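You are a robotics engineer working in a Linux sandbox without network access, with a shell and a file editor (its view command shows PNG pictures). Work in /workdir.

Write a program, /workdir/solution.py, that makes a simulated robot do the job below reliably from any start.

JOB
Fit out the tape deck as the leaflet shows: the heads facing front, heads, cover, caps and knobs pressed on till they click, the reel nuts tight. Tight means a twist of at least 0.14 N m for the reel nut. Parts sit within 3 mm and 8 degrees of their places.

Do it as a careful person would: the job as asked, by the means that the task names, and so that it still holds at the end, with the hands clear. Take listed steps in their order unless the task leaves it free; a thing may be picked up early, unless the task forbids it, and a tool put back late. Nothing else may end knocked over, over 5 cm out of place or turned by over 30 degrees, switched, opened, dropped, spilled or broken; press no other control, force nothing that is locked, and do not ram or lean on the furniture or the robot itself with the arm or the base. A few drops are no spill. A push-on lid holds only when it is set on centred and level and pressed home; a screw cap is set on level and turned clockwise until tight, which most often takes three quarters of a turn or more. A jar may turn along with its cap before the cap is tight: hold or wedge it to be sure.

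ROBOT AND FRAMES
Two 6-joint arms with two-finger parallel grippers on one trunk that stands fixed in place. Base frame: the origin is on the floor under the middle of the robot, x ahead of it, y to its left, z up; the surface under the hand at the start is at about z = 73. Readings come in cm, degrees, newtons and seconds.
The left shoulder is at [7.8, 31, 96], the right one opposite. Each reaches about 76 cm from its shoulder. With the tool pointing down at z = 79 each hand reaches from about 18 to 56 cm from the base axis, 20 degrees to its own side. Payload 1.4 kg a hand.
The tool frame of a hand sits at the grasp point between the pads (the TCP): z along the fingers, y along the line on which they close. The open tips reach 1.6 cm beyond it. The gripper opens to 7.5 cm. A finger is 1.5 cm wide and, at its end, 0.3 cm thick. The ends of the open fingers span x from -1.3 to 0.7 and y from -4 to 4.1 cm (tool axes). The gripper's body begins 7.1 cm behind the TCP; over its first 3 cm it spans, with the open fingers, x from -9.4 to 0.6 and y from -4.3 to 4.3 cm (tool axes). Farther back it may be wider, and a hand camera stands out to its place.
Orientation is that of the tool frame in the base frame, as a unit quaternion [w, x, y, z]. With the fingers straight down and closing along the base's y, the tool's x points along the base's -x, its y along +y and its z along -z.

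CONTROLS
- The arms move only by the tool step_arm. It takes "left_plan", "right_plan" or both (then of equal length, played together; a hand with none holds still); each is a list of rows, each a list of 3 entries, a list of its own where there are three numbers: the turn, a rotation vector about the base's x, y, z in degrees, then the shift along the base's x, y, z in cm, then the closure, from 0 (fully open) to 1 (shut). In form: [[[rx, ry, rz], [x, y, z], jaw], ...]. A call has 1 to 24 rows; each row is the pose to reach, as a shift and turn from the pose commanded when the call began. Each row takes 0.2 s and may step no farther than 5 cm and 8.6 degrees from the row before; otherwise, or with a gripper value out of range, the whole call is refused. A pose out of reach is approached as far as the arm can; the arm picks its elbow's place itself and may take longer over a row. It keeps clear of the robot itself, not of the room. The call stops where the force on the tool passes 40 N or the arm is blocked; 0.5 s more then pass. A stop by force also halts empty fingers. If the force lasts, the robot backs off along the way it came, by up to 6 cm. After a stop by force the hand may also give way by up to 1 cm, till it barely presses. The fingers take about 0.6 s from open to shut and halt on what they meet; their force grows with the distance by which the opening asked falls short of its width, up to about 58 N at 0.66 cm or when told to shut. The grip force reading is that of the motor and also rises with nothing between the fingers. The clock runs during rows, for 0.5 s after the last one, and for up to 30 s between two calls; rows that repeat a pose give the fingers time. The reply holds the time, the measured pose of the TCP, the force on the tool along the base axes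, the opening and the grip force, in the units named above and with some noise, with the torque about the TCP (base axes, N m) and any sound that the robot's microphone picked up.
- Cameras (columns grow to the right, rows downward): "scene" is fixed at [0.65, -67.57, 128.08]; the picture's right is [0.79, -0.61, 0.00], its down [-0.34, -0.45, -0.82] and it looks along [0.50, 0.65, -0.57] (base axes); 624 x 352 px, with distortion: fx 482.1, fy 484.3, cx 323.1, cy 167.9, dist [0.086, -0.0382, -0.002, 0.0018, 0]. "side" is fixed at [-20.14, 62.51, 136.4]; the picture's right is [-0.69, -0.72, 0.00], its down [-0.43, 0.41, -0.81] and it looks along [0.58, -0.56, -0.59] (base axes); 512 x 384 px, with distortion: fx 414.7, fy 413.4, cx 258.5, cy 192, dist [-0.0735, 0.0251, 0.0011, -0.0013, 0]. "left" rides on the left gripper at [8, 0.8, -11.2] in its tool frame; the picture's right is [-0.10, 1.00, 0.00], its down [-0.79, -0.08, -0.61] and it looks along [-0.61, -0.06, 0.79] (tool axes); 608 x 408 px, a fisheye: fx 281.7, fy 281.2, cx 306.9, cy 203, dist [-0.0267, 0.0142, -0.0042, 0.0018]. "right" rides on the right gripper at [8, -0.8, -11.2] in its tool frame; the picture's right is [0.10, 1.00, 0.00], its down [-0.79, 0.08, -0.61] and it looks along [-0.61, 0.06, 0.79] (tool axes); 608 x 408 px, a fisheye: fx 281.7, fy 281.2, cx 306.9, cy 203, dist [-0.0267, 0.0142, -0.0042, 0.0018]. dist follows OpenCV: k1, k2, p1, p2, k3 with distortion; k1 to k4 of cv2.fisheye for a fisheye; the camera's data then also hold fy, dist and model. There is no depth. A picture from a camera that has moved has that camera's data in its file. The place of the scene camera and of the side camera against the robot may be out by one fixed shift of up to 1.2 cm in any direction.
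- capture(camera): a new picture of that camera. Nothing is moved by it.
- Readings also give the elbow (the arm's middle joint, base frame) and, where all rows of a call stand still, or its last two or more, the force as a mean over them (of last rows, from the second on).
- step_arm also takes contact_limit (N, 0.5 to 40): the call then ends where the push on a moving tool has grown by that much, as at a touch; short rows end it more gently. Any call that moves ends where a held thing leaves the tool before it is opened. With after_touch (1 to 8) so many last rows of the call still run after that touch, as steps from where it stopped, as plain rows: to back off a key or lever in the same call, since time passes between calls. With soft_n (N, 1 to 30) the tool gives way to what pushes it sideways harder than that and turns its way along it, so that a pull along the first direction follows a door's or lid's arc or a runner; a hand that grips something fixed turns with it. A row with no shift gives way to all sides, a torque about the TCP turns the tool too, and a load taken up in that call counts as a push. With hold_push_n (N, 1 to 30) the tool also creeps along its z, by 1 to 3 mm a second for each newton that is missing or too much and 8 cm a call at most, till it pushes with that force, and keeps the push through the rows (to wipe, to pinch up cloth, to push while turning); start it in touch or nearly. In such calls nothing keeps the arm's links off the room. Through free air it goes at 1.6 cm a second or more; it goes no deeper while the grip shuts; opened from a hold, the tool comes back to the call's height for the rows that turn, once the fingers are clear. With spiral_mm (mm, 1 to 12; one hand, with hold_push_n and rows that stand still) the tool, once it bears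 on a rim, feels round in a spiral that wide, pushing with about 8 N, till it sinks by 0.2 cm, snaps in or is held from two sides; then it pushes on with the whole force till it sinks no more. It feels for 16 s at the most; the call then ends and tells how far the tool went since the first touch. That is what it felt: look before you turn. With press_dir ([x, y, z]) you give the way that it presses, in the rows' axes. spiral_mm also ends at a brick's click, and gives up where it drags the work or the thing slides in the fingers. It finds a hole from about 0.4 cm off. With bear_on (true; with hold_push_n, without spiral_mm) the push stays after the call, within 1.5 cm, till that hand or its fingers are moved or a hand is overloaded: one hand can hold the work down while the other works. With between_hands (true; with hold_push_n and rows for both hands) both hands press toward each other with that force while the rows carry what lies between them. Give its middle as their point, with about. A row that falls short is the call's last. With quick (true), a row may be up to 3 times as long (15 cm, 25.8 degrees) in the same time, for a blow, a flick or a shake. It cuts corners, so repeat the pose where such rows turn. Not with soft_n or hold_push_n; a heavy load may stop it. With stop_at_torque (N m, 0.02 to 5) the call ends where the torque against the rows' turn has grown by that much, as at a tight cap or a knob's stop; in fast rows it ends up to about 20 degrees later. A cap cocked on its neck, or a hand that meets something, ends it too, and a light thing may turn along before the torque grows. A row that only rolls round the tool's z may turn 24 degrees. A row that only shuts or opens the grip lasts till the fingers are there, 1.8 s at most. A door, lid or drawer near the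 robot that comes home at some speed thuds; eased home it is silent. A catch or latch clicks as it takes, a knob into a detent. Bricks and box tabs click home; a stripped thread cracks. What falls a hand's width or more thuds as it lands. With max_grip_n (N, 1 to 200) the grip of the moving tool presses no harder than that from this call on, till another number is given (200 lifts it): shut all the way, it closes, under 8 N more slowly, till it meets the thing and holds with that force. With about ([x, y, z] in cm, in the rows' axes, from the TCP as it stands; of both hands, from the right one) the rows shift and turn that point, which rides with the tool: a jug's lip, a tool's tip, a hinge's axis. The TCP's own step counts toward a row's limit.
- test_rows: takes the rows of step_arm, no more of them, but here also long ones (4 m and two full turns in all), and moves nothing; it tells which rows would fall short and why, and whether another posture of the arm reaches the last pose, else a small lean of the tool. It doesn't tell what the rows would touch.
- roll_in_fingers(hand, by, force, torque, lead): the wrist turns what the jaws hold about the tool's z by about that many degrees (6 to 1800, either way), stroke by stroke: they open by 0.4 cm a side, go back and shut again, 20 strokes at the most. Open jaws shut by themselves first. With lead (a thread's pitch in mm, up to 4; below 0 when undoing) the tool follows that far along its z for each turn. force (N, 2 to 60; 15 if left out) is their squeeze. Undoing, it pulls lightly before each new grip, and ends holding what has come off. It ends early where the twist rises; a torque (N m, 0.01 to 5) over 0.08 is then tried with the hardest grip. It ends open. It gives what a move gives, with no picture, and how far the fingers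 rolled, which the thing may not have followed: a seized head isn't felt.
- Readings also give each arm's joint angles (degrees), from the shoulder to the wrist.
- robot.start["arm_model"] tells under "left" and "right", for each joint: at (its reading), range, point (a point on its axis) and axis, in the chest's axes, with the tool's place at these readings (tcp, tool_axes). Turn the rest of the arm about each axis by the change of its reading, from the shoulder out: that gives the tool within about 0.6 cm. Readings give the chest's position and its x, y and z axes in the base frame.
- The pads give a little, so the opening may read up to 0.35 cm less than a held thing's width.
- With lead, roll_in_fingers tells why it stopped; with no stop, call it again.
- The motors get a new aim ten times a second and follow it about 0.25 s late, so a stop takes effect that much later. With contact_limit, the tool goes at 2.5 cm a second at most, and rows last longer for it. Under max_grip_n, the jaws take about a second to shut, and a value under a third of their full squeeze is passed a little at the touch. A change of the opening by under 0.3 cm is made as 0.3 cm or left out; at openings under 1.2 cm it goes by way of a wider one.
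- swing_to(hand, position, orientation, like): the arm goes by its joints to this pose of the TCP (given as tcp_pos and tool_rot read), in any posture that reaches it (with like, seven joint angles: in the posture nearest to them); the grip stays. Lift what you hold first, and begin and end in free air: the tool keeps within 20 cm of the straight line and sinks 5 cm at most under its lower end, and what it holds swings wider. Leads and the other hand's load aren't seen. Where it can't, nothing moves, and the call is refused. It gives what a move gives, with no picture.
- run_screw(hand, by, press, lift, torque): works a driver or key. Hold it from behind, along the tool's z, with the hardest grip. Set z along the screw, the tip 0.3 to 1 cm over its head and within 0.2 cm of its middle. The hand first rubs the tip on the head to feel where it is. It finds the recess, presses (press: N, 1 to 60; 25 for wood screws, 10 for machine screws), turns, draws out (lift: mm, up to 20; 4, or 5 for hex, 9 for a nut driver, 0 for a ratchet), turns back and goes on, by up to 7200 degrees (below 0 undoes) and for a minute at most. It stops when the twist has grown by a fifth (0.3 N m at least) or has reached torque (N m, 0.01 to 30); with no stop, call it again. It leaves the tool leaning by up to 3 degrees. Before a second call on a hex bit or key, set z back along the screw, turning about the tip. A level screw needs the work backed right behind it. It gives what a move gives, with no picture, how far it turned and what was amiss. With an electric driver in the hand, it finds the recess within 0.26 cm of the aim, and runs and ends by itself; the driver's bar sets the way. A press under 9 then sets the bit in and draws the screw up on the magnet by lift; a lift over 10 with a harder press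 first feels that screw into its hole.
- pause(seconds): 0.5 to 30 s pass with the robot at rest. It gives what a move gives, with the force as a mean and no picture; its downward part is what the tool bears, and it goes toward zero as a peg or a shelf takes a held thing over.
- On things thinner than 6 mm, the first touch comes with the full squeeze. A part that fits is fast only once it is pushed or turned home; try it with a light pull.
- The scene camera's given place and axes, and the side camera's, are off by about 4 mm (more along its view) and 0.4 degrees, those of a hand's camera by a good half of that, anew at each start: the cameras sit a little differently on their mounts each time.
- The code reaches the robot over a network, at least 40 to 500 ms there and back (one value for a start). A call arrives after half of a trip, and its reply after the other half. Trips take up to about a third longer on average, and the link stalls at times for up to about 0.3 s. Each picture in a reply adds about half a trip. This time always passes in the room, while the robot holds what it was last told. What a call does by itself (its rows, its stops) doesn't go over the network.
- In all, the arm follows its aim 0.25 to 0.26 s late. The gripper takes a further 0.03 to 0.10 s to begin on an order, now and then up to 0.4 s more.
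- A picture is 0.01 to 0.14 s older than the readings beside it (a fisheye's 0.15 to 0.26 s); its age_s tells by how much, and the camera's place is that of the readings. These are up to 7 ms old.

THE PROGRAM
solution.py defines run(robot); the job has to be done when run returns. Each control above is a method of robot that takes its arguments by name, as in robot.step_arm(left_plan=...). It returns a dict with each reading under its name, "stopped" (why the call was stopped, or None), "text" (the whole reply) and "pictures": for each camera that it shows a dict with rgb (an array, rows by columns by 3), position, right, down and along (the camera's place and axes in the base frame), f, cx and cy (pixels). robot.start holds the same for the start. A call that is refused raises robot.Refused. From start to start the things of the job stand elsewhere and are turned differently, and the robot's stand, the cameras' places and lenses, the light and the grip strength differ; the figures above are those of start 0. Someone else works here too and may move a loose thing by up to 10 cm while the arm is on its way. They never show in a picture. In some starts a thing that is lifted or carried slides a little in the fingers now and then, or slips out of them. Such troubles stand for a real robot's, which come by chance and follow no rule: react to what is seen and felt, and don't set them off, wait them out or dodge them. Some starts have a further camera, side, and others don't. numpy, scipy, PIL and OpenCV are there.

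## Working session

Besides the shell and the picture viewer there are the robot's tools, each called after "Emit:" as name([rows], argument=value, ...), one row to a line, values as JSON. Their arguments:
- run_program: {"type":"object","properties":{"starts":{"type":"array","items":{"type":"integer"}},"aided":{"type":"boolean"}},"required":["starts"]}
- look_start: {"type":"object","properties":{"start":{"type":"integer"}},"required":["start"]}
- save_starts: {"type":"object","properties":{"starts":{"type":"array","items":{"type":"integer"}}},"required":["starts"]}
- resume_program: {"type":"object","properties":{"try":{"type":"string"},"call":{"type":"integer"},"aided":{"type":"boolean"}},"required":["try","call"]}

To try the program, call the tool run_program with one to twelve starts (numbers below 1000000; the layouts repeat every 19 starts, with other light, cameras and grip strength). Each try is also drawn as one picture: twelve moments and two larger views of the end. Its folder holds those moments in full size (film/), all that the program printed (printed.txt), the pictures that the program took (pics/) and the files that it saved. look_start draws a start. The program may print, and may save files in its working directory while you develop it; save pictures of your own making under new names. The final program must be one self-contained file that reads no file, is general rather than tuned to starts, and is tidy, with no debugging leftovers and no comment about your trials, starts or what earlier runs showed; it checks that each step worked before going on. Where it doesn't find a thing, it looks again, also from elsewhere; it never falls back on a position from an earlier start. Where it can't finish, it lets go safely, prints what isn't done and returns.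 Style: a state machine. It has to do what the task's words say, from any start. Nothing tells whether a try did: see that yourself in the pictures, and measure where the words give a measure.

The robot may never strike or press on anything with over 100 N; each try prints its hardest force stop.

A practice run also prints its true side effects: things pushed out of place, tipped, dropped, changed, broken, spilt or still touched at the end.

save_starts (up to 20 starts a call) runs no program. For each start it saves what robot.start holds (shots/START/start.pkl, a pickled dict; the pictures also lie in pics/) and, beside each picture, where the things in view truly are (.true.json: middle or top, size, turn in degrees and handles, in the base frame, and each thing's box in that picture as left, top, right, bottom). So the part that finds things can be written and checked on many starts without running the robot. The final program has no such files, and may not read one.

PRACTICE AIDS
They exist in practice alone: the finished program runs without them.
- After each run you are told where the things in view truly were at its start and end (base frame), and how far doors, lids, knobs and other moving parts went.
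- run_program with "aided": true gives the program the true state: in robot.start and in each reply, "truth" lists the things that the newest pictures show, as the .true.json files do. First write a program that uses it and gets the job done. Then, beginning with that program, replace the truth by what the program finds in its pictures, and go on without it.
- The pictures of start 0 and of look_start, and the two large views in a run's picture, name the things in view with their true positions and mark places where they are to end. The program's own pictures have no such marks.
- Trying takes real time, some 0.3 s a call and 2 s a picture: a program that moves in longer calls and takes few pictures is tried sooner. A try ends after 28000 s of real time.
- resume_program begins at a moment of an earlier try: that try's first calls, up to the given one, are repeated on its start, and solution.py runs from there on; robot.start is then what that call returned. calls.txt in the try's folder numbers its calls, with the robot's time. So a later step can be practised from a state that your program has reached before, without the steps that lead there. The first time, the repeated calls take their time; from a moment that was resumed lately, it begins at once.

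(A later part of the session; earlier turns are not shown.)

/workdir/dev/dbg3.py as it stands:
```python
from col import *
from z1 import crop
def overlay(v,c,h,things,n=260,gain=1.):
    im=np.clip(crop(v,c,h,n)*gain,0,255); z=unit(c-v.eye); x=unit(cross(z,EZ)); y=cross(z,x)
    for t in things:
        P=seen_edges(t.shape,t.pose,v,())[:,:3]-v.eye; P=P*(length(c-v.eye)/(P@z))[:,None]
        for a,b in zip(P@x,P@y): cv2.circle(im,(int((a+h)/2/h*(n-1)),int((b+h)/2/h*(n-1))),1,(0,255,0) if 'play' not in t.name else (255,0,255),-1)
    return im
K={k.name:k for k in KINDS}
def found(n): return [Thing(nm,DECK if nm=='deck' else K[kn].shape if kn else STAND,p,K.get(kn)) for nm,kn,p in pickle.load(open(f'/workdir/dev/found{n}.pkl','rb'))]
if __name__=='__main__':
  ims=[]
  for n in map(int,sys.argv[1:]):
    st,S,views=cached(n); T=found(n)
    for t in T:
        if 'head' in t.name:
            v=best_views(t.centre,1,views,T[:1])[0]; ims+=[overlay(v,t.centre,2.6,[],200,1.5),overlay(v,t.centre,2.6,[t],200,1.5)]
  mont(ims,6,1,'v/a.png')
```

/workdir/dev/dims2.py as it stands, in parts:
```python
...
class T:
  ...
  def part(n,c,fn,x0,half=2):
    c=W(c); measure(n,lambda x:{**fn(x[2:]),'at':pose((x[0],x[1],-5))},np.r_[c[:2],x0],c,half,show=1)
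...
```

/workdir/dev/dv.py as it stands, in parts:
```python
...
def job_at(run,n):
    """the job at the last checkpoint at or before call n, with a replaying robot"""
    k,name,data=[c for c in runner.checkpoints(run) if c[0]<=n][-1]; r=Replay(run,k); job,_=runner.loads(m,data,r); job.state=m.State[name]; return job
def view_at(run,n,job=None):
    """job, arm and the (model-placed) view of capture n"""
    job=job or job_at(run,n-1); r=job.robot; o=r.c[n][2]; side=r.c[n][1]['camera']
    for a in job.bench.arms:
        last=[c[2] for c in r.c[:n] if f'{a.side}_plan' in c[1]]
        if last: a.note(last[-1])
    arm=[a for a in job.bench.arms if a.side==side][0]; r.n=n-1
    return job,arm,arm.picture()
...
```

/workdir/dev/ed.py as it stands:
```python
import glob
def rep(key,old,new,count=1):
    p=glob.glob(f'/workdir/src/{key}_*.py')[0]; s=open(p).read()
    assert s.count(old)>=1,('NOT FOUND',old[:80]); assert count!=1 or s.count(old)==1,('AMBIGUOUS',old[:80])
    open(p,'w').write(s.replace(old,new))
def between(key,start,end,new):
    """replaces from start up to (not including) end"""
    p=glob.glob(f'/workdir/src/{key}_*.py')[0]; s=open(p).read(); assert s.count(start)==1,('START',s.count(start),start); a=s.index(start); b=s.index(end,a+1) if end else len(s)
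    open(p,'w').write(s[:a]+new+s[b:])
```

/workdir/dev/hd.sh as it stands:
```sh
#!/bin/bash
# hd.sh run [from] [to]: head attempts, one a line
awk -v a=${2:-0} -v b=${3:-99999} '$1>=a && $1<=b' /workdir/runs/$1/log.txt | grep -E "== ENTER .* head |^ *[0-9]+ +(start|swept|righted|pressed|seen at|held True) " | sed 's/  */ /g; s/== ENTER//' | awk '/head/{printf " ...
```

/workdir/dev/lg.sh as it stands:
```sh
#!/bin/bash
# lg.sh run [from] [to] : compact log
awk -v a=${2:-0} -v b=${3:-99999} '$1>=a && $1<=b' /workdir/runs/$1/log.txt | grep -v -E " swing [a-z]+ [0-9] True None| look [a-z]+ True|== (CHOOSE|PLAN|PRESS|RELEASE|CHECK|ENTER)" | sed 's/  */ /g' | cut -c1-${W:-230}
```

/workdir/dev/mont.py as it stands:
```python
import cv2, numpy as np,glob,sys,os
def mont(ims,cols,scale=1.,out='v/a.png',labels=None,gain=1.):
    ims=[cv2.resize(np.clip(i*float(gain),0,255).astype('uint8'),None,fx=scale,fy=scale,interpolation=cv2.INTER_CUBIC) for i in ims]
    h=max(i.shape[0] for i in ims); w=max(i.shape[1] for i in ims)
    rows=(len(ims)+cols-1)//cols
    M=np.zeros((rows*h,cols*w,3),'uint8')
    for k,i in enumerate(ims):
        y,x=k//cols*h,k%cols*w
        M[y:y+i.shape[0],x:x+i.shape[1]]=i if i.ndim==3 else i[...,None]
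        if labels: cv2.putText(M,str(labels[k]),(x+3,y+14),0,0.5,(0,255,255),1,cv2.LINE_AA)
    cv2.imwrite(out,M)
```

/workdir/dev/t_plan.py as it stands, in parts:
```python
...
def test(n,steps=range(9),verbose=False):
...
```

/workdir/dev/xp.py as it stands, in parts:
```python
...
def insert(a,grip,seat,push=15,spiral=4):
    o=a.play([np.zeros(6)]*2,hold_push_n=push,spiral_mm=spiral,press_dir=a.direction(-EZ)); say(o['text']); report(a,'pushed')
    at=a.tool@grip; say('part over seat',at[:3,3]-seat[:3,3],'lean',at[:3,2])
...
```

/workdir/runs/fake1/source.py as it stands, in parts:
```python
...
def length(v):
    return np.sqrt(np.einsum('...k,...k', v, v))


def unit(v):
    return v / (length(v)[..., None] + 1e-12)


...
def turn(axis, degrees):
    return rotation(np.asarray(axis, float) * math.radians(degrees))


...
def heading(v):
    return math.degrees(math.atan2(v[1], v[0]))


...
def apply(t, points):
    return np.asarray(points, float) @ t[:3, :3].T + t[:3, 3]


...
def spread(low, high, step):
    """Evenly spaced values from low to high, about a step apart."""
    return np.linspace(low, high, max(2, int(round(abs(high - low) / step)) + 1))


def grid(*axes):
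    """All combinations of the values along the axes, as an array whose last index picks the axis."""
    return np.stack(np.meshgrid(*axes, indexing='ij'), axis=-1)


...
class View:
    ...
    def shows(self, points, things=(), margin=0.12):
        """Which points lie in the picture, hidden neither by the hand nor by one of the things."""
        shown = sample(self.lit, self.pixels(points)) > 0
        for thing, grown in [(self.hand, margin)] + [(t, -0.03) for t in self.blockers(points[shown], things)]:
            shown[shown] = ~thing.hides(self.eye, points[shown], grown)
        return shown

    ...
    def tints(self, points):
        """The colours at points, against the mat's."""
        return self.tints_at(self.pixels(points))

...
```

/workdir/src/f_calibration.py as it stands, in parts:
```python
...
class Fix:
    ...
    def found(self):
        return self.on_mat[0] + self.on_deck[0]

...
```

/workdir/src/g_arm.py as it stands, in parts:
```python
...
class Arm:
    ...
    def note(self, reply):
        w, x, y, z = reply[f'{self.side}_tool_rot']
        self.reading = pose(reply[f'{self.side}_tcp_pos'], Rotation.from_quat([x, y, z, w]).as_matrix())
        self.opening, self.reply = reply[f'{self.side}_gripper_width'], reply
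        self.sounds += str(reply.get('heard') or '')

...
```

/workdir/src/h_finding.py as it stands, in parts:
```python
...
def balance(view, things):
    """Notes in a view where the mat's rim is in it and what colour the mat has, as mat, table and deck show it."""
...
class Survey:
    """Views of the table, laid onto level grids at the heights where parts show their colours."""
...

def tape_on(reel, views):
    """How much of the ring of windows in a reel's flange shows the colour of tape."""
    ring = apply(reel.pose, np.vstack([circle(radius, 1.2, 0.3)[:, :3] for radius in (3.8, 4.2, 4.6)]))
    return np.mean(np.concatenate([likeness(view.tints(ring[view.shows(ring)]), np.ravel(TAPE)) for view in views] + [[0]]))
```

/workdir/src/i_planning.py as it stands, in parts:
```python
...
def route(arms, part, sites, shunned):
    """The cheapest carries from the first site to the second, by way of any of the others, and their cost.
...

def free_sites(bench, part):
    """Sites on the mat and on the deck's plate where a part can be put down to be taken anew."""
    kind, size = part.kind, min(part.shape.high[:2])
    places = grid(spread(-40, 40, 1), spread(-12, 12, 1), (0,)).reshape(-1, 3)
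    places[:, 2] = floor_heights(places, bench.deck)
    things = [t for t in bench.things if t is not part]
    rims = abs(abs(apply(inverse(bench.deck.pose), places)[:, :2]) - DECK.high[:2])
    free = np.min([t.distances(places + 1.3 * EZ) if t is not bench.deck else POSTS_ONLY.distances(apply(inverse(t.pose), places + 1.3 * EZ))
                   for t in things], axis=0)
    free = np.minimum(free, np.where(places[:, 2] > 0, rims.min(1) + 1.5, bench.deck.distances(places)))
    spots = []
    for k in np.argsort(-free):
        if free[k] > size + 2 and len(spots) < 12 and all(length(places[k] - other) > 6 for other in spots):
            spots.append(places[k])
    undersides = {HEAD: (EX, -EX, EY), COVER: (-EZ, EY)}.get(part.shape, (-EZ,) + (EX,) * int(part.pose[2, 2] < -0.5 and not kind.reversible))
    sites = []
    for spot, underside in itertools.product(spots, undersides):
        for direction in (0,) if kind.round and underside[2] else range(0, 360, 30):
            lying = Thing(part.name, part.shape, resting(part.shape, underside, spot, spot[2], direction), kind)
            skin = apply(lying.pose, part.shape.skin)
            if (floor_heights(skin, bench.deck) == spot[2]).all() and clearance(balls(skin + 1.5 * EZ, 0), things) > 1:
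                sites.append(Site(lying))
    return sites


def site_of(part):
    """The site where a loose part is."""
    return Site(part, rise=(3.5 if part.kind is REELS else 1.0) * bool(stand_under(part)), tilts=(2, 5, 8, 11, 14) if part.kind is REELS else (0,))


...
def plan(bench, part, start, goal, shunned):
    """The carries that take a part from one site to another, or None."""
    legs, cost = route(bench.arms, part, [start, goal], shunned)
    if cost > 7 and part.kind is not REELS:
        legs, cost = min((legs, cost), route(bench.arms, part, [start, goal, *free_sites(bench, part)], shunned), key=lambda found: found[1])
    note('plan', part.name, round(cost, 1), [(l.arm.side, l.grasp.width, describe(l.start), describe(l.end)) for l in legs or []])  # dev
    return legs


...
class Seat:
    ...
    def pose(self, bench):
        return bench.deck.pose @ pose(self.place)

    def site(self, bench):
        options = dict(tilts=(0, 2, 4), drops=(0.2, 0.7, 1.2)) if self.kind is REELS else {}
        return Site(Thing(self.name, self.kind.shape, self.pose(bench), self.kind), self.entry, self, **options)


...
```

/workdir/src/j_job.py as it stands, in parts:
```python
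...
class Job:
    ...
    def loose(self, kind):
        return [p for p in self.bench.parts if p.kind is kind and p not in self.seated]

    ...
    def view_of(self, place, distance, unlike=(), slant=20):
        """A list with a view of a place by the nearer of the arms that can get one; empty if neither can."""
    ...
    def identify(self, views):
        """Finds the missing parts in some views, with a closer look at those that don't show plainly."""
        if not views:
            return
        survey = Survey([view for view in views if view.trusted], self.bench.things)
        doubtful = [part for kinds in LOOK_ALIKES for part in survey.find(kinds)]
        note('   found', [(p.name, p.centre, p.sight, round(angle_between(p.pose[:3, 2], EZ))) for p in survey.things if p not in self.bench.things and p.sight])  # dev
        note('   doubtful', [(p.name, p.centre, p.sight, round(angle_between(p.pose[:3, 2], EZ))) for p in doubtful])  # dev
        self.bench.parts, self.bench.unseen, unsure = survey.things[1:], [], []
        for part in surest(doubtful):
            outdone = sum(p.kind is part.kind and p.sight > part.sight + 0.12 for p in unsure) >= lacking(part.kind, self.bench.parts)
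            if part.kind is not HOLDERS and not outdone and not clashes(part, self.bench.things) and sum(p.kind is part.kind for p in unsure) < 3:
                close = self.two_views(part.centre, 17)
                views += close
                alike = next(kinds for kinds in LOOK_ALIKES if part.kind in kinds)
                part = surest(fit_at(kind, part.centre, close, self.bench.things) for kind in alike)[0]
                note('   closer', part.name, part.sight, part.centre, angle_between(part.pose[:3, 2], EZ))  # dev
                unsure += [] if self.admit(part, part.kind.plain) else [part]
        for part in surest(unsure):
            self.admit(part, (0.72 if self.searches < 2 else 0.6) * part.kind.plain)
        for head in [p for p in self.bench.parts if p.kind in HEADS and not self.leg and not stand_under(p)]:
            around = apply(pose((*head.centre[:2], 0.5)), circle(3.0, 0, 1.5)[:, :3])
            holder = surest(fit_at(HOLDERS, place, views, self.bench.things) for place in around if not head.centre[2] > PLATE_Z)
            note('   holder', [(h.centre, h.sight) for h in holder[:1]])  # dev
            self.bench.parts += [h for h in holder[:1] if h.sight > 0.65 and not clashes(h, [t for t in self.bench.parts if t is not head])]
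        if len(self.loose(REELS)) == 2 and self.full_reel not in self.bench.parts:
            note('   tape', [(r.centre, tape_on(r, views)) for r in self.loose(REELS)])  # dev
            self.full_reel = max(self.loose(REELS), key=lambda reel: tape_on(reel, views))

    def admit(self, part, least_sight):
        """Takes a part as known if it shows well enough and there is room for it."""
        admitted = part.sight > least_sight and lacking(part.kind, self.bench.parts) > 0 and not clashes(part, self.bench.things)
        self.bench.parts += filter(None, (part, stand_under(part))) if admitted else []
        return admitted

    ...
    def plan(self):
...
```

```bash
cd /workdir/dev; cat > t_cover2.py <<'E'
from t_plan import *
import t_plan
old=t_plan.scene
def scene(n):
    b=old(n); c=[p for p in b.parts if p.kind is COVERS][0]
    if n==18: c.pose=c.pose@pose((0,0,0),turn(EZ,180))
    return b
t_plan.scene=scene
for n in sys.argv[1:]: t_plan.test(int(n),[4],True)
E
(python t_cover2.py 0 1 2 3 4 5 6 7 8 9 > /tmp/a.txt &  python t_cover2.py 10 11 12 13 14 15 16 17 18 > /tmp/b.txt; wait); cat /tmp/a.txt /tmp/b.txt | paste - - 
```

```text
0 0s 	  head cover [40. -7.] T0: 6.0 0.5s r w3.18 h90 t-0 c0.0 > h180 t-0 c0.0 [32. -6.] | r w3.18 h-0 t20 c0.0 > h180 t20 c0.0 
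1 0s 	  head cover [40. -8.] T0: 8.5 0.4s r w3.18 h91 t30 c0.0 > h150 t30 c0.0 [3. 1.] | l w3.18 h150 t10 c0.5 > h-0 t10 c0.0 
2 0s 	  head cover [40. -7.] T0: 5.8 0.3s r w3.18 h90 t-0 c0.0 > h30 t-0 c0.0 [27. -8.] | l w3.18 h30 t30 c0.0 > h-0 t30 c0.0 
3 0s 	  head cover [40. -7.] T0: 3.8 0.0s r w3.18 h90 t-0 c0.0 > h-0 t-0 c0.0 
4 0s 	  head cover [40. -8.] T0: 6.9 0.3s r w3.18 h90 t10 c0.0 > h-0 t10 c0.0 [28. -7.] | r w3.18 h-180 t40 c0.0 > h180 t40 c0.0 
5 0s 	  head cover [40. -7.] T0: 4.3 0.0s r w3.18 h90 t-10 c0.0 > h-0 t-10 c0.0 
6 0s 	  head cover [40. -8.] T0: 6.0 0.5s r w3.18 h90 t-0 c0.0 > h30 t-0 c0.0 [28. -7.] | l w3.18 h30 t30 c0.0 > h-0 t30 c0.0 
7 0s 	  head cover [40. -7.] T0: 3.3 0.1s r w3.18 h89 t-0 c0.0 > h0 t-0 c0.0 
8 0s 	  head cover [40. -8.] T0: 3.2 0.1s r w3.18 h90 t-0 c0.0 > h91 t-0 c0.1 
9 0s 	  head cover [40. -7.] T0: 3.7 0.1s r w3.18 h89 t-0 c0.0 > h-0 t-0 c0.0 
10 0s 	  head cover [40. -7.] T0: 5.8 0.3s r w3.18 h90 t10 c0.0 > h-0 t10 c0.0 [27. -8.] | r w3.18 h-180 t10 c0.0 > h180 t10 c0.0 
11 0s 	  head cover [40. -7.] T0: 6.2 0.3s r w3.18 h90 t10 c0.0 > h60 t10 c0.0 [32. -6.] | l w3.18 h60 t40 c0.0 > h-0 t40 c0.0 
12 0s 	  head cover [40. -7.] T0: 5.8 0.4s r w3.18 h90 t-0 c0.0 > h120 t-0 c0.0 [ 9. -1.] | l w3.18 h-60 t10 c0.0 > h86 t10 c0.0 
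13 0s 	  head cover [40. -7.] T0: 6.4 0.2s r w3.18 h90 t20 c0.0 > h150 t20 c0.1 [3. 1.] | l w3.18 h150 t10 c0.0 > h-0 t10 c0.0 
14 0s 	  head cover [40. -7.] T0: 6.0 0.3s r w3.18 h90 t-0 c0.0 > h-150 t-0 c0.0 [28. -7.] | r w3.18 h30 t20 c0.0 > h180 t20 c0.0 
15 0s 	  head cover [40. -7.] T0: 6.1 0.3s r w3.18 h90 t10 c0.0 > h60 t10 c0.0 [27. -8.] | l w3.18 h60 t30 c0.0 > h0 t30 c0.0 
16 0s 	  head cover [38. -5.] T0: 3.5 0.0s r w3.18 h-7 t20 c0.0 > h180 t20 c0.1 
17 1s 	  head cover [40. -7.] T0: 8.8 0.6s r w3.18 h90 t10 c0.0 > h-0 t10 c0.0 [ 27. -11.] | r w3.18 h-180 t50 c0.0 > h180 t50 c0.4 
18 0s 	  head cover [40. -7.] T0: 5.7 0.4s r w3.18 h88 t10 c0.0 > h60 t10 c0.0 [27. -8.] | l w3.18 h60 t30 c0.0 > h-0 t30 c0.0 
```

```bash
cd /workdir; python - <<'E'
import sys; sys.path.insert(0,'dev')
from ed import *
rep('h_finding','''def tape_on(reel, views):''','''def wall_seen(cover, views, things):
    """How surely some views show a cover's wall on the side where its pose has it; below zero if on the other."""
    wall, total = grid(spread(-4, 4, 1), (cover.shape.high[1],), (0.7, 1.3)).reshape(-1, 3), 0.0
    for view, side in itertools.product(views, (1, -1)):
        face = apply(cover.pose, wall * (1, side, 1))
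        aspect = side * unit(view.eye - face) @ cover.pose[:3, 1]
        shown = view.shows(face, things, 0.3) & (abs(aspect - 0.5) < 0.3) & (length(view.eye - face) < 40)
        total += side * aspect[shown] @ (view.tints(face)[shown, 1] - 0.25).clip(-0.2, 0.2)
    return total


def tape_on(reel, views):''')
rep('j_job','''        if len(self.loose(REELS)) == 2 and self.full_reel not in self.bench.parts:''','''        for cover in [p for p in self.loose(COVERS) if p not in known and p.pose[2, 2] > 0.9]:
            self.face(cover, views)
        if len(self.loose(REELS)) == 2 and self.full_reel not in self.bench.parts:''')
rep('j_job','''        survey = Survey([view for view in views if view.trusted], self.bench.things)
''','''        known = self.bench.things
        survey = Survey([view for view in views if view.trusted], known)
''')
rep('j_job','''    def admit(self, part, least_sight):''','''    def face(self, cover, views):
        """Makes sure which side of the cover is the open one, if need be with more views of it."""
        things, more = [t for t in self.bench.things if t is not cover], []
        for _ in range(3):
            if abs(wall_seen(cover, views + more, things)) < 0.6:
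                more += self.view_of(cover.centre, 22, more, 40)
        note('   wall', wall_seen(cover, views + more, things), len(more))  # dev
        if wall_seen(cover, views + more, things) < 0:
            cover.pose = cover.pose @ pose(0 * EZ, turn(EZ, 180))

    def admit(self, part, least_sight):''')
rep('i_planning','''def free_sites(bench, part):
    """Sites on the mat and on the deck's plate where a part can be put down to be taken anew."""''','''def free_sites(bench, part, apart):
    """Sites on the mat and on the deck's plate, so far apart, where a part can be put down to be taken anew."""''')
rep('i_planning','''len(spots) < 12 and all(length(places[k] - other) > 6 for other in spots)''','''len(spots) < 72 / apart and all(length(places[k] - other) > apart for other in spots)''')
rep('i_planning','''    if cost > 7 and part.kind is not REELS:
        legs, cost = min((legs, cost), route(bench.arms, part, [start, goal, *free_sites(bench, part)], shunned), key=lambda found: found[1])
''','''    for apart, too_dear in ((6, 7), (2, 20)):
        if cost > too_dear and part.kind is not REELS:
            legs, cost = min((legs, cost), route(bench.arms, part, [start, goal, *free_sites(bench, part, apart)], shunned), key=lambda found: found[1])
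''')
E
cd dev; cat > /tmp/t.py <<'E'
from dv import *
for run,n,ks in (('018_start188',301,(298,300)),('018_start194',48,(45,47))):
    job=job_at(run,n); c=job.loose(COVERS)[0]; print(heading(c.pose[:3,1]))
    for k in ks:
        j,a,v=view_at(run,k); balance(v,j.bench.things); print(k,wall_seen(c,[v],job.bench.things[:1]))
for run,n in (('018_start188',294),('018_start194',31)):
    job=job_at(run,n); c=job.loose(COVERS)[0]; print(heading(c.pose[:3,1])); t=time.time()
    s=[s for st in job.steps for s in st if s.kind is COVERS][0]; plan(job.bench,c,site_of(c),s.site(job.bench),[]); print(time.time()-t)
E
PYTHONPATH=$PYTHONPATH:/workdir/dev python /tmp/t.py
```

```text
0.1995518392873304Traceback (most recent call last):
  File "<stdin>", line 3, in <module>
  File "/workdir/dev/ed.py", line 3, in rep
    p=glob.glob(f'/workdir/src/{key}_*.py')[0]; s=open(p).read()
      ~~~~~~~~~~~~~~~~~~~~~~~~~~~~~~~~~~~~~^^^
IndexError: list index out of range
Traceback (most recent call last):
  File "/tmp/t.py", line 5, in <module>
    j,a,v=view_at(run,k); balance(v,j.bench.things); print(k,wall_seen(c,[v],job.bench.things[:1]))
                                                             ^^^^^^^^^
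NameError: name 'wall_seen' is not defined
```

```bash
cd /workdir; for s in 188 187 183 179; do echo "=== $s"; grep -E "plan (erase|record|play)" runs/018_start$s/log.txt | sed 's/  */ /g' | cut -c1-150; dev/hd.sh 018_start$s | cut -c1-210; done
```

```text
=== 188
 34 plan record head 14.40 ((left 2.61 h163 t10 c0.2 [-25. -12.] h0 t10 c0.0 [-22. -3.]) (left 1.97 h90 t40 c0.0 [-22. -3.] h30 t40 c0.0 [14. -9.]) (r
 49 plan record head 10.00 ((left 1.97 h91 t40 c0.1 [-22. -3.] h30 t40 c0.0 [14. -9.]) (right 1.97 h-150 t-40 c0.0 [14. -9.] h-180 t50 c0.1 ))
 64 plan record head 6.10 ((right 1.97 h-150 t-40 c0.0 [14. -9.] h-180 t50 c0.1 ))
 100 plan record head 6.10 ((right 1.97 h-150 t-40 c0.0 [ 15. -10.] h180 t50 c0.1 ))
 137 plan erase head 3.60 ((left 1.96 h92 t30 c0.1 [-22. -11.] h90 t30 c0.5 ))
 234 plan play head 4.60 ((left 1.96 h92 t40 c0.1 [-34. -11.] h90 t40 c0.9 ))
record head:
 83 [-.29 -.14 1.4] S [.11 .07 .58] [-2.7 7.7 .97] R [-.22 -.27 .26] [3.4 5.1 9.7] P [-.18 -.32 -.01] [5.7 2.6 17.7] V [.16 .01 .54] H [.09 .18 .67]
record head:
 114 [-.32 -.29 .98] S [.24 .10 .70] [1.3 -8.1 .90] R [-.05 -.26 .46] [3.4 3.6 11.1] P [-.04 -.30 .22] [5.6 -.68 17.7] V [-.01 .00 .55] H [-.12 .17 .38]
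 125 [-.22 .27 1.1] S [.12 .08 .86] [-4.5 9.1 -1.7] R [-.07 -.13 .33] [4.1 -7.7 8.2] P [-.12 -.20 -.03] [5.1 -5.6 11.7] V [.01 .08 .36]
erase head:
 150 [-.27 .31 1.0] S [.53 -.14 .73] [2.5 4.1 -.04] R [.29 -.14 .40] [1.7 -3.8 9.9] P [.29 -.22 .25] [.73 -2.7 19.1] V [.47 -.12 .59] H [.02 -.11 .05]
 159 [.23 .24 1.0] S [-.10 .12 .75] [4.0 6.4 -.30] R [-.26 -.16 .38] [-3.3 -7.4 10.8] P [-.34 -.22 .22] [-3.7 -8.5 19.3] V [-.26 -.06 .65] H [-.00 -.01 .00]
 169 [-.34 .35 1.1] S [.38 -.05 .69] [1.3 5.0 .99] R [.26 -.08 .39] [-.16 -5.3 12.7] P [.25 -.16 .23] [1.4 -3.3 20.5] V [.55 -.07 .64] H [-.00 -.01 .01]
 179 [.25 .25 1.0] S [-.30 .02 .73] [3.5 4.9 -.81] R [-.28 -.06 .42] [.81 -.00 11.3] P [-.34 -.11 .20] [-.85 -6.5 19.2] V [-.28 .05 .64] H [.00 -.04 .01]
 188 [-.34 .25 1.1] S [.21 -.08 .67] [3.3 6.7 .02] R [.18 -.15 .41] [-.37 -5.3 10.9] P [.15 -.22 .22] [-1.9 -7.7 19.4] V [.32 -.05 .66] H [-.01 .02 -.01]
 197 [.31 .24 1.0] S [.08 .08 .72] [4.0 5.9 -.79] R [-.06 -.23 .42] [-2.9 -3.3 12.0] P [-.12 -.27 .23] [-2.5 -7.6 20.8] V [-.10 -.10 .66] H [.00 .01 -.01]
 207 [-.38 .25 .94] S [.27 -.07 .64] [.20 1.4 1.3] R [.17 -.05 .34] [.82 -2.5 13.1] P [.15 -.14 .12] [-1.6 -7.7 21.5] V [.29 .04 .64] H [.00 -.02 .01]
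 216 [.23 .12 1.1] S [-.13 .07 .70] [4.1 6.5 -1.4] R [-.21 -.30 .31] [-4.6 -8.2 12.6] P [-.34 -.31 .15] [-.66 -5.1 21.7] V [-.31 -.12 .66] H [.00 .02 -.01]
 226 [-.16 .38 1.2] S [.25 -.08 .56] [.19 2.7 3.1] R [-.08 .03 .01] [-3.0 -6.2 8.5] V [.03 .15 .28]
play head:
 246 [-.28 .20 1.0] S [.63 -.33 .76] [2.1 2.6 1.6] R [.23 -.00 .42] [-2.6 -7.6 10.5] P [.22 -.09 .23] [-2.8 -9.2 19.2] V [.48 -.06 .66] H [.01 -.01 -.00]
 256 [.26 .38 1.1] S [-.14 -.02 .71] [4.3 3.7 -.42] R [-.25 -.13 .30] [1.2 -3.1 14.8] P [-.28 -.14 .10] [-2.5 -9.3 19.9] V [-.18 -.00 .67] H [-.01 -.00 -.01]
 266 [-.33 .29 1.1] S [.53 -.23 .69] [-2.5 -1.8 .86] R [.32 -.05 .34] [-2.5 -9.1 11.6] P [.27 -.11 .15] [-3.1 -10.5 20.8] V [.45 -.01 .65] H [.00 -.01 .00]
 276 [.26 .22 1.1] S [-.20 .10 .78] [4.2 5.2 -.68] R [-.33 -.02 .34] [-4.0 -9.0 12.8] P [-.39 -.06 .17] [-3.2 -10.1 20.0] V [-.19 .09 .65] H [.00 -.02 .00]
 286 [-.37 .33 1.2] S [.22 -.12 .61] [-4.1 -1.8 .86] R [-.08 .05 .04] [3.1 .68 10.2] V [.03 .15 .35]

=== 187
 38 plan erase head 19.40 ((left 2.61 h168 t30 c0.2 [-24. -8.] h-0 t30 c0.2 [-14. 1.]) (left 2.61 h180 t-40 c0.0 [-14. 1.] h30 t50 c0.5 [-4. 2.]) (lef
 54 plan erase head 13.40 ((left 2.61 h180 t-40 c0.0 [-14. 1.] h30 t50 c0.5 [-4. 2.]) (left 1.96 h-60 t-30 c0.2 [-4. 2.] h90 t60 c0.5 ))
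 71 plan erase head 6.10 ((left 1.96 h-60 t-30 c0.2 [-5. 2.] h90 t60 c0.5 ))
 149 plan record head 3.90 ((left 1.96 h89 t20 c0.0 [-28. -11.] h90 t20 c0.5 ))
 178 plan play head 4.30 ((left 1.96 h90 t30 c0.1 [-34. -11.] h90 t30 c0.5 ))
erase head:
 87 [-.25 .20 1.0] S [.33 -.22 .70] [-.71 -1.0 3.1] R [.25 .35 .47] [2.2 -2.0 8.0] P [.21 .27 .31] [.03 -5.6 15.3] H [.23 -.02 .34]
 96 [.29 .20 1.0] S [-.37 -.15 .59] [3.3 2.3 -2.4] R [-.30 .13 .35] [-2.6 -5.4 9.1] P [-.28 .24 .18] [-3.5 -7.4 13.7] V [-.28 .24 .17] False H [-.04 .17 .48]
 107 [-.25 .34 1.0] S [.42 -.32 .61] [-2.8 -1.1 2.0] R [.30 .20 .40] [-1.5 -5.4 7.1] P [.28 .21 .25] [1.2 -6.5 13.7] V [.46 .23 .68] H [.16 .06 .42]
 117 [.31 .29 1.0] S [-.51 -.31 .56] [1.9 4.2 -2.9] R [-.31 .16 .28] [.47 -2.2 7.9] P [-.29 .29 .12] [-2.8 -8.0 14.0] V [-.28 .30 .12] False H [.02 .20 .53]
 129 [-.40 .28 .97] S [.39 -.49 .52] [.51 .69 .51] R [.17 .07 .35] [2.3 -1.9 6.4] P [.16 .07 .14] [-1.8 -9.0 14.0] V [.14 .14 .68] H [.14 .03 .52]
 139 [.35 .18 1.0] S [-.17 -.25 .64] [3.0 3.2 -2.5] R [-.12 -.08 .11] [-2.1 -6.8 10.7] V [-.05 -.02 .39]
record head:
 161 [-.35 .32 1.0] S [.50 -.21 .78] [-5.0 -4.6 -.68] R [.41 -.18 .46] [5.4 1.6 10.6] P [.40 -.26 .24] [-2.8 -6.1 16.1] V [.62 -.24 .64] H [-.05 .04 .00]
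 170 [.25 .23 1.1] S [-.03 -.12 .59] [5.6 6.0 .60] R [-.13 -.07 .11] [-5.4 -6.7 7.5] V [-.09 .11 .44]
play head:
 192 [-.29 .28 .93] S [.36 -.21 .73] [-7.1 -5.1 1.1] R [-.09 -.02 .25] [-1.4 -4.0 9.2] P [-.12 -.10 -.24] [-3.4 -6.7 11.9] snap H [.04 .11 .00]

=== 183
 34 plan play head 12.00 ((left 1.97 h92 t-10 c0.3 [-36. -12.] h30 t-10 c0.1 [ 3. -3.]) (right 1.97 h-150 t-30 c0.1 [ 3. -3.] h86 t60 c0.2 ))
 49 plan play head 6.20 ((right 1.97 h-151 t-30 c0.1 [ 4. -4.] h87 t60 c0.2 ))
 88 plan erase head 3.90 ((left 1.96 h90 t-10 c0.1 [-22. -11.] h-3 t-10 c0.4 ))
 127 plan record head 3.90 ((left 1.96 h91 t-10 c0.1 [-28. -11.] h-3 t-10 c0.5 ))
play head:
 65 [-.34 -.28 1.0] S [.20 .02 .68] [-4.6 1.8 -.80] R [-.11 .08 .35] [2.7 -2.4 7.1] P [-.14 .12 .07] [1.5 -4.9 12.6] V [.07 .12 .14] False H [-.19 .27 .51]
 76 [-.30 .23 1.0] S [.15 -.27 .70] [5.7 .44 1.7] R [-.21 -.01 .35] [-3.7 -1.9 7.1] P [-.16 -.00 .12] [1.1 -6.0 14.7] V [-.18 -.08 .41]
erase head:
 101 [-.32 -.26 1.0] S [.30 .20 .62] [-.09 .96 1.9] R [.11 -.06 .42] [5.7 .83 11.6] P [.15 -.03 .30] [7.3 1.4 17.1] V [.16 .02 .57] H [-.01 .00 .09]
 110 [.33 -.27 1.1] S [-.25 -.17 .68] [6.9 4.6 5.6] R [-.24 -.13 .44] [7.2 2.1 16.0] P [-.17 -.19 .29] [6.7 1.3 21.1] V [-.14 -.19 .62] H [.00 .01 .03]
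 119 [-.23 -.33 1.0] S [.31 .33 .61] [-8.0 -5.4 .69] R [.05 .07 .28] [4.4 .22 7.4] P [.09 .06 -.17] [-2.9 -5.9 8.1] snap
record head:
 138 [-.35 -.25 1.1] S [.25 .02 .69] [-5.6 -1.8 2.1] R [.07 -.16 .51] [-.73 -3.9 9.0] P [.08 -.14 .38] [5.2 .72 17.2] H [.01 -.00 .00]
 147 [.35 -.36 .90] S [-.39 .35 .59] [-5.4 -4.8 .10] R [-.46 .14 .46] [6.2 2.9 10.3] P [-.42 .15 .31] [5.9 2.0 16.1] H [.01 -.02 .02]
 156 [-.24 -.27 .99] S [.28 .23 .57] [-5.1 -1.5 1.4] R [.01 -.03 .13] [-2.5 -4.1 6.1] V [.03 .05 .30] H [-.07 .02 .18]

=== 179
 30 plan erase head 6.20 ((left 1.97 h0 t-10 c0.1 [-22. -11.] h91 t-10 c0.3 ))
 62 plan record head 5.40 ((left 1.97 h0 t20 c0.0 [-28. -11.] h91 t20 c0.0 ))
 85 plan play head 4.90 ((left 1.97 h1 t10 c0.0 [-34. -11.] h91 t10 c0.0 ))
erase head:
 43 [-.22 -.37 1.1] S [.35 .21 .63] [-2.6 -5.5 -.97] R [.20 .07 .45] [-2.6 .66 10.8] P [.23 .05 .35] [.15 7.7 18.3] H [-.01 -.00 .05]
 51 [-.29 .28 1.1] S [.13 -.09 .56] [4.2 7.3 .79] R [.07 .05 .24] [3.0 7.1 8.0] P [.04 .05 .03] [.03 3.9 12.9] V [.01 .01 .27]
record head:
 76 [.32 -.29 1.0] S [.02 -.08 .62] [4.3 5.2 1.2] R [-.07 -.09 .30] [-1.7 -2.6 7.6] P [-.08 -.03 .04] [-.08 .49 12.9] V [.06 -.02 .24]
play head:
 97 [.37 -.33 1.1] S [-.01 .02 .61] [4.4 5.0 1.2] R [-.11 -.12 .31] [-3.1 -3.2 8.6] P [-.11 -.08 -.18] [-.39 -.04 8.6] snap
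```

```bash
cd /workdir; python - <<'E'
import sys; sys.path.insert(0,'dev')
from ed import *
rep('h','''def tape_on(reel, views):''','''def wall_seen(cover, views, things):
    """How surely some views show a cover's wall on the side where its pose has it; below zero if on the other."""
    wall, total = grid(spread(-4, 4, 1), (cover.shape.high[1],), (0.7, 1.3)).reshape(-1, 3), 0.0
    for view, side in itertools.product(views, (1, -1)):
        face = apply(cover.pose, wall * (1, side, 1))
        aspect = side * unit(view.eye - face) @ cover.pose[:3, 1]
        shown = view.shows(face, things, 0.3) & (abs(aspect - 0.5) < 0.3) & (length(view.eye - face) < 40)
        total += side * aspect[shown] @ (view.tints(face)[shown, 1] - 0.25).clip(-0.2, 0.2)
    return total


def tape_on(reel, views):''')
rep('j','''        if len(self.loose(REELS)) == 2 and self.full_reel not in self.bench.parts:''','''        for cover in [p for p in self.loose(COVERS) if p not in known and p.pose[2, 2] > 0.9]:
            self.face(cover, views)
        if len(self.loose(REELS)) == 2 and self.full_reel not in self.bench.parts:''')
rep('j','''        survey = Survey([view for view in views if view.trusted], self.bench.things)
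''','''        known = self.bench.things
        survey = Survey([view for view in views if view.trusted], known)
''')
rep('j','''    def admit(self, part, least_sight):''','''    def face(self, cover, views):
        """Makes sure which side of the cover is the open one, if need be with more views of it."""
        things, more = [t for t in self.bench.things if t is not cover], []
        for _ in range(3):
            if abs(wall_seen(cover, views + more, things)) < 0.6:
                more += self.view_of(cover.centre, 22, more, 40)
        note('   wall', wall_seen(cover, views + more, things), len(more))  # dev
        if wall_seen(cover, views + more, things) < 0:
            cover.pose = cover.pose @ pose(0 * EZ, turn(EZ, 180))

    def admit(self, part, least_sight):''')
rep('i','''def free_sites(bench, part):
    """Sites on the mat and on the deck's plate where a part can be put down to be taken anew."""''','''def free_sites(bench, part, apart):
    """Sites on the mat and on the deck's plate, so far apart, where a part can be put down to be taken anew."""''')
rep('i','''len(spots) < 12 and all(length(places[k] - other) > 6 for other in spots)''','''len(spots) < 72 / apart and all(length(places[k] - other) > apart for other in spots)''')
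rep('i','''    if cost > 7 and part.kind is not REELS:
        legs, cost = min((legs, cost), route(bench.arms, part, [start, goal, *free_sites(bench, part)], shunned), key=lambda found: found[1])
''','''    for apart, too_dear in ((6, 7), (2, 20)):
        if cost > too_dear and part.kind is not REELS:
            legs, cost = min((legs, cost), route(bench.arms, part, [start, goal, *free_sites(bench, part, apart)], shunned), key=lambda found: found[1])
''')
E
cd dev; cp /tmp/t.py t1.py; python t1.py; cd ..; grep -H -E "pitched" runs/01[2-8]_*/log.txt | awk '$5!="0.00"' | sed 's/runs.//; s/.log.txt//; s/  */ /g' | cut -c1-80; echo; grep -h " grip " runs/018_*/log.txt | awk '{print $NF}' | tr -d '[]' | sort -n | awk '{a[NR]=$1} END{for(i=1;i<=NR;i+=int(NR/25)) printf "%s ",a[i]; print ""}'
```

```text
0.1995518392873304
298 0.0
300 -0.8846289031691197
0.11555627512840153
45 0.0
47 -0.8564512503623631
018_start182: 71 pitched 0.20 -70.00 [-.13 .00 .04]
018_start182: 80 pitched 0.20 14.00 [-.84 .00 .67]
018_start182: 104 pitched 0.21 42.00 [-.49 .00 .07]
018_start182: 113 pitched 0.20 -49.00 [.00 .00 -.00]
018_start182: 135 pitched 0.16 -49.00 [-.16 .00 -.54]
018_start182: 139 pitched 0.23 -35.00 [-.06 .00 .31]
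018_start182: 177 pitched 0.14 -56.00 [-.16 .00 -.54]
018_start182: 181 pitched 0.32 -28.00 [.07 .00 .50]
018_start182: 186 pitched 0.31 70.00 [-.67 .00 .77]
018_start182: 207 pitched 0.18 -56.00 [-.54 .00 .16]
018_start182: 211 pitched 0.26 49.00 [.07 .00 .50]
018_start183: 69 pitched 0.21 -7.00 [.19 .00 -.35]
018_start183: 214 pitched 0.35 -70.00 [-.05 .00 -.09]
018_start183: 217 pitched 0.53 70.00 [-.05 .00 -.09]
018_start188: 90 pitched 0.22 -63.00 [.10 .00 .35]
018_start189: 81 pitched 0.11 63.00 [-.49 .00 .07]
018_start189: 84 pitched 0.31 28.00 [-.07 .00 .31]
018_start189: 131 pitched 0.15 -70.00 [-.37 .00 .26]
018_start189: 134 pitched 0.33 63.00 [.09 .00 .05]
018_start189: 142 pitched 0.21 70.00 [-.56 .00 .09]
018_start189: 145 pitched 0.31 -63.00 [.31 .00 .65]
018_start189: 153 pitched 0.06 -63.00 [-.36 .00 .03]
018_start189: 157 pitched 0.34 -35.00 [-.36 .00 .03]
018_start189: 185 pitched 0.04 -28.00 [-.22 .00 -.05]
018_start189: 290 pitched 0.29 14.00 [-.50 .00 .04]
018_start189: 313 pitched 0.17 -7.00 [-.10 .00 .28]
018_start189: 334 pitched 0.28 56.00 [-.09 .00 .40]
018_start192: 73 pitched 0.18 14.00 [.20 .00 -.23]
018_start192: 91 pitched 0.17 -7.00 [-.18 .00 .13]
018_start192: 111 pitched 0.30 14.00 [-.28 .00 .06]
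018_start192: 114 pitched 0.21 -14.00 [-.22 .00 -.05]
018_start192: 122 pitched 0.34 7.00 [.21 .00 -.34]
018_start192: 132 pitched 0.22 -14.00 [-.14 .00 .27]
018_start192: 135 pitched 0.35 -70.00 [-.22 .00 -.06]
018_start192: 290 pitched 0.40 -70.00 [.04 .00 .14]

.01 .12 .16 .21 .24 .27 .29 .31 .34 .35 .37 .38 .39 .40 .41 .44 .45 .46 .47 .49 .50 .53 .55 .57 .60 .62 .64 Traceback (most recent call last):
  File "/workdir/dev/t1.py", line 7, in <module>
    job=job_at(run,n); c=job.loose(COVERS)[0]; print(heading(c.pose[:3,1])); t=time.time()
                         ~~~~~~~~~~~~~~~~~^^^
IndexError: list index out of range
```

```bash
cd /workdir; for s in 189 192; do echo "=== $s"; W=170 dev/lg.sh 018_start$s | grep -v -E " (start|swept|righted|pressed|track|down|shut|found|doubtful|closer|holder|tape) " | head -75; done
```

```text
=== 189
 0 == ORIENT None t 0.00
 9 == FIND None t 12.70
 35 look right False [9 13] [0 0] [-.01 .00 -.01]
 44 plan play head 10.20 ((left 1.97 h162 t10 c0.8 [-32. -9.] h30 t10 c0.0 [14. -9.]) (right 1.97 h-150 t-30 c0.5 [14. -9.] h180 t60 c0.1 ))
 44 == PICK play head t 104.90
 53 grip [.00 -.00 -.00] -0.22 [.44]
 54 == PUT_DOWN play head t 125.70
 56 grip [-.01 -.00 -.04] 0.39 [.55]
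 61 plan play head 5.90 ((right 1.97 h-150 t-30 c0.5 [ 14. -10.] h180 t60 c0.1 ))
 61 == PICK play head t 137.40
 69 grip [-.01 .01 -.00] 0.02 [.30]
 72 watcher True
 73 pitched 0.41 0.00 [.00 .00 .00]
 73 grip [.00 .00 .01] 0.02 [.25]
 74 held False [.13 -.10 -.01] [-.17 -.27 .01] [.45]
 81 look right False [0 0] [0 9] [-.00 .00 -.00]
 81 pitched 0.11 63.00 [-.49 .00 .07]
 81 grip [.33 .00 -.72] 62.98 [.11]
 81 seen at [.85 -.26 1.2] False
 82 held True [.13 .22 -.56] [-.11 .35 -.01] [.13]
 84 pitched 0.31 28.00 [-.07 .00 .31]
 84 grip [-.20 -.01 -.20] 28.03 [.36]
 85 held False [.03 -.18 -.01] [-.02 -.10 -.03] [.08]
 85 !! TROUBLE Trouble('the play head has turned in the fingers')
 85 == RECOVER play head t 177.20
 89 pitched 0.40 0.00 [.00 .00 .00]
 89 grip [.01 -.00 .00] 0.32 [.35]
 94 GONE play head [14.0 -10.0 6.0]
 94 == FIND play head t 194.40
 102 plan play head 5.90 ((right 1.97 h-145 t-30 c0.5 [16. -8.] h180 t60 c0.1 ))
 102 == PICK play head t 215.00
 105 GONE play head [15.5 -9.0 6.0]
 105 == FIND play head t 222.80
 113 plan play head 6.10 ((right 1.97 h-152 t-31 c0.6 [16. -9.] h180 t60 c0.1 ))
 113 == PICK play head t 241.80
 120 grip [-.07 .01 -.00] -0.15 [.33]
 123 watcher True
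 124 pitched 0.44 0.00 [.06 .00 -.01]
 124 grip [.00 .00 .08] -0.02 [.29]
 125 held False [.24 -.06 .05] [-.11 .14 .04] [.48]
 131 look right False [0 0] [7 12] [.01 -.30 .22]
 131 pitched 0.15 -70.00 [-.37 .00 .26]
 131 grip [-.96 .00 -.66] -70.00 [.16]
 131 seen at [-1.8 -.28 1.2] False
 132 held True [.24 .12 -.58] [-.08 .12 -.01] [.24]
 134 pitched 0.33 63.00 [.09 .00 .05]
 134 grip [.52 .00 .56] 63.25 [.35]
 135 held False [.02 -.17 -.03] [-.21 -.30 .06] [.34]
 142 pitched 0.21 70.00 [-.56 .00 .09]
 142 grip [.27 -.00 -.81] 70.00 [.28]
 142 seen at [.67 -.10 1.6] True
 143 held True [.39 .26 -.61] [-.23 .26 -.02] [.07]
 145 pitched 0.31 -63.00 [.31 .00 .65]
 145 grip [-.94 -.01 .94] -62.93 [.20]
 146 held False [.10 -.15 -.00] [.22 -.04 -.02] [.07]
 153 look right False [0 0] [11 22] [-.02 -.29 .17]
 153 pitched 0.06 -63.00 [-.36 .00 .03]
 153 grip [-.74 -.00 -.67] -63.00 [.01]
 153 seen at [-1.4 .15 1.3] False
 154 held True [-.19 .29 -.65] [-.18 -.25 .00] [.06]
 157 pitched 0.34 -35.00 [-.36 .00 .03]
 157 grip [-.22 -.00 -.69] -34.96 [.39]
 158 held False [.54 -.05 .13] [-.19 .13 .06] [.20]
 158 !! TROUBLE Trouble('the play head has turned in the fingers')
 158 == RECOVER play head t 307.70
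 162 pitched 0.42 0.00 [-.54 .00 .84]
 162 grip [-.03 -.00 .99] -0.03 [.31]
 167 GONE play head [15.5 -9.0 5.9]
 167 == FIND play head t 325.10
 175 plan play head 6.60 ((left 1.97 h31 t50 c0.8 [18. -7.] h180 t-40 c0.0 ))
 175 == PICK play head t 347.00
 185 pitched 0.04 -28.00 [-.22 .00 -.05]
 185 grip [.08 -.00 -.51] -28.14 [.02]
 188 pitched 0.11 0.00 [.03 .00 .03]
 188 grip [-.00 .00 -.01] -0.74 [.01]
=== 192
 0 == ORIENT None t 0.00
 9 == FIND None t 12.10
 34 plan erase head 15.80 ((left 1.97 h41 t-0 c0.8 [-24. -11.] h30 t-0 c0.1 [14. -9.]) (right 1.97 h-150 t-40 c0.7 [14. -9.] h180 t50 c4.6 ))
 34 == PICK erase head t 78.80
 41 grip [-.08 -.01 -.00] 0.00 [.34]
 42 == PUT_DOWN erase head t 95.60
 44 grip [-.01 -.00 -.02] 0.04 [.35]
 49 plan erase head 11.00 ((right 1.97 h-150 t-40 c0.8 [14. -9.] h180 t50 c4.6 ))
 49 == PICK erase head t 104.80
 59 grip [.09 -.01 .00] 0.02 [.45]
 62 watcher True
 63 grip [.00 .01 -.04] -0.13 [.39]
 64 held False [.21 -.06 .04] [.00 .32 -.01] [.29]
 71 held True [.11 .29 .33] [-.67 -.01 .00] [.45]
 73 pitched 0.18 14.00 [.20 .00 -.23]
 73 grip [.42 -.00 -.01] 14.13 [.22]
 74 held False [.02 -.14 -.01] [.13 .05 .03] [.33]
 81 held True [-.09 -.00 -.18] [.35 .22 .01] [.37]
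 84 grip [-.00 -.00 .10] -0.10 [.36]
 85 held False [-.08 -.11 -.02] [.41 .11 .03] [.41]
 91 look right False [0 0] [11 41] [.03 .01 -.06]
 91 pitched 0.17 -7.00 [-.18 .00 .13]
 91 grip [-.24 -.00 -.12] -7.01 [.16]
 91 seen at [-.17 -.18 .14] False
 92 held True [.08 .34 .51] [-.26 -.17 -.01] [.41]
 94 pitched 0.45 0.00 [-.02 .00 .03]
 94 grip [-.00 -.01 .02] -0.07 [.28]
 95 held False [.05 -.32 -.02] [-.06 -.09 .05] [.41]
 101 pitched 0.38 0.00 [.00 .00 .00]
 101 grip [-.00 .00 -.01] -0.05 [.23]
 101 seen at [-.10 -.00 .59] True
 102 held True [-.14 .06 .53] [-.50 -.23 .04] [.43]
 104 pitched 0.37 0.00 [.35 .00 .28]
 104 grip [.00 .00 .43] 0.01 [.21]
 105 held False [.24 -.05 .05] [.10 .19 -.00] [.34]
 111 pitched 0.30 14.00 [-.28 .00 .06]
 111 grip [.00 .00 -.23] 14.12 [.36]
 111 seen at [.13 .20 .50] True
 112 held True [.06 .05 .33] [.17 .42 .01] [.33]
 114 pitched 0.21 -14.00 [-.22 .00 -.05]
 114 grip [-.22 .00 -.18] -13.98 [.15]
 115 held False [-.01 -.12 -.02] [.07 .06 .01] [.49]
 122 pitched 0.34 7.00 [.21 .00 -.34]
 122 grip [.44 -.00 .08] 6.93 [.34]
 122 seen at [.61 -.03 .41] True
 123 held True [-.31 .17 .68] [.24 -.03 -.00] [.38]
 125 pitched 0.35 0.00 [.06 .00 -.01]
 125 grip [.00 -.00 .05] -0.06 [.26]
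 126 held False [-.01 -.21 -.02] [-.21 .14 .05] [.37]
 132 look right False [0 0] [8 22] [.00 .06 -.15]
 132 pitched 0.22 -14.00 [-.14 .00 .27]
 132 grip [-.41 .00 -.07] -13.98 [.24]
 132 seen at [-.62 -.24 .11] False
 133 held True [.04 .17 .54] [.10 -.01 -.01] [.41]
 135 pitched 0.35 -70.00 [-.22 .00 -.06]
 135 grip [-.67 -.00 -.59] -70.26 [.33]
 136 held False [.16 -.06 .02] [-.25 -.18 .02] [.14]
 136 !! TROUBLE Trouble('the erase head has turned in the fingers')
 136 == RECOVER erase head t 213.90
 140 grip [.00 -.00 -.00] -0.24 [.32]
 145 plan erase head 11.10 ((right 1.97 h-150 t-40 c0.8 [15. -9.] h180 t50 c4.6 ))
 145 == PICK erase head t 228.90
 153 !! TROUBLE Trouble('the fingers did not get hold of the erase head')
 153 == RECOVER erase head t 239.60
 154 == FIND erase head t 240.60
 242 == FIND erase head t 552.10
 259 plan erase head 12.10 ((right 1.97 h29 t-38 c0.0 [ 14. -10.] h150 t50 c0.1 [-14. 1.]) (left 1.97 h150 t-30 c0.5 [-14. 1.] h-0 t60 c0.1 ))
 259 == PICK erase head t 607.30
 266 pitched 0.30 0.00 [.04 .00 .03]
 266 grip [-.02 .00 -.00] 0.32 [.17]
 267 == PUT_DOWN erase head t 622.20
 269 grip [.00 -.01 .16] -0.27 [.31]
 276 plan erase head 6.50 ((left 1.97 h150 t-30 c0.5 [-13. 2.] h0 t60 c0.1 ))
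 276 == PICK erase head t 640.00
 285 pitched 0.35 0.00 [.13 .00 .08]
```

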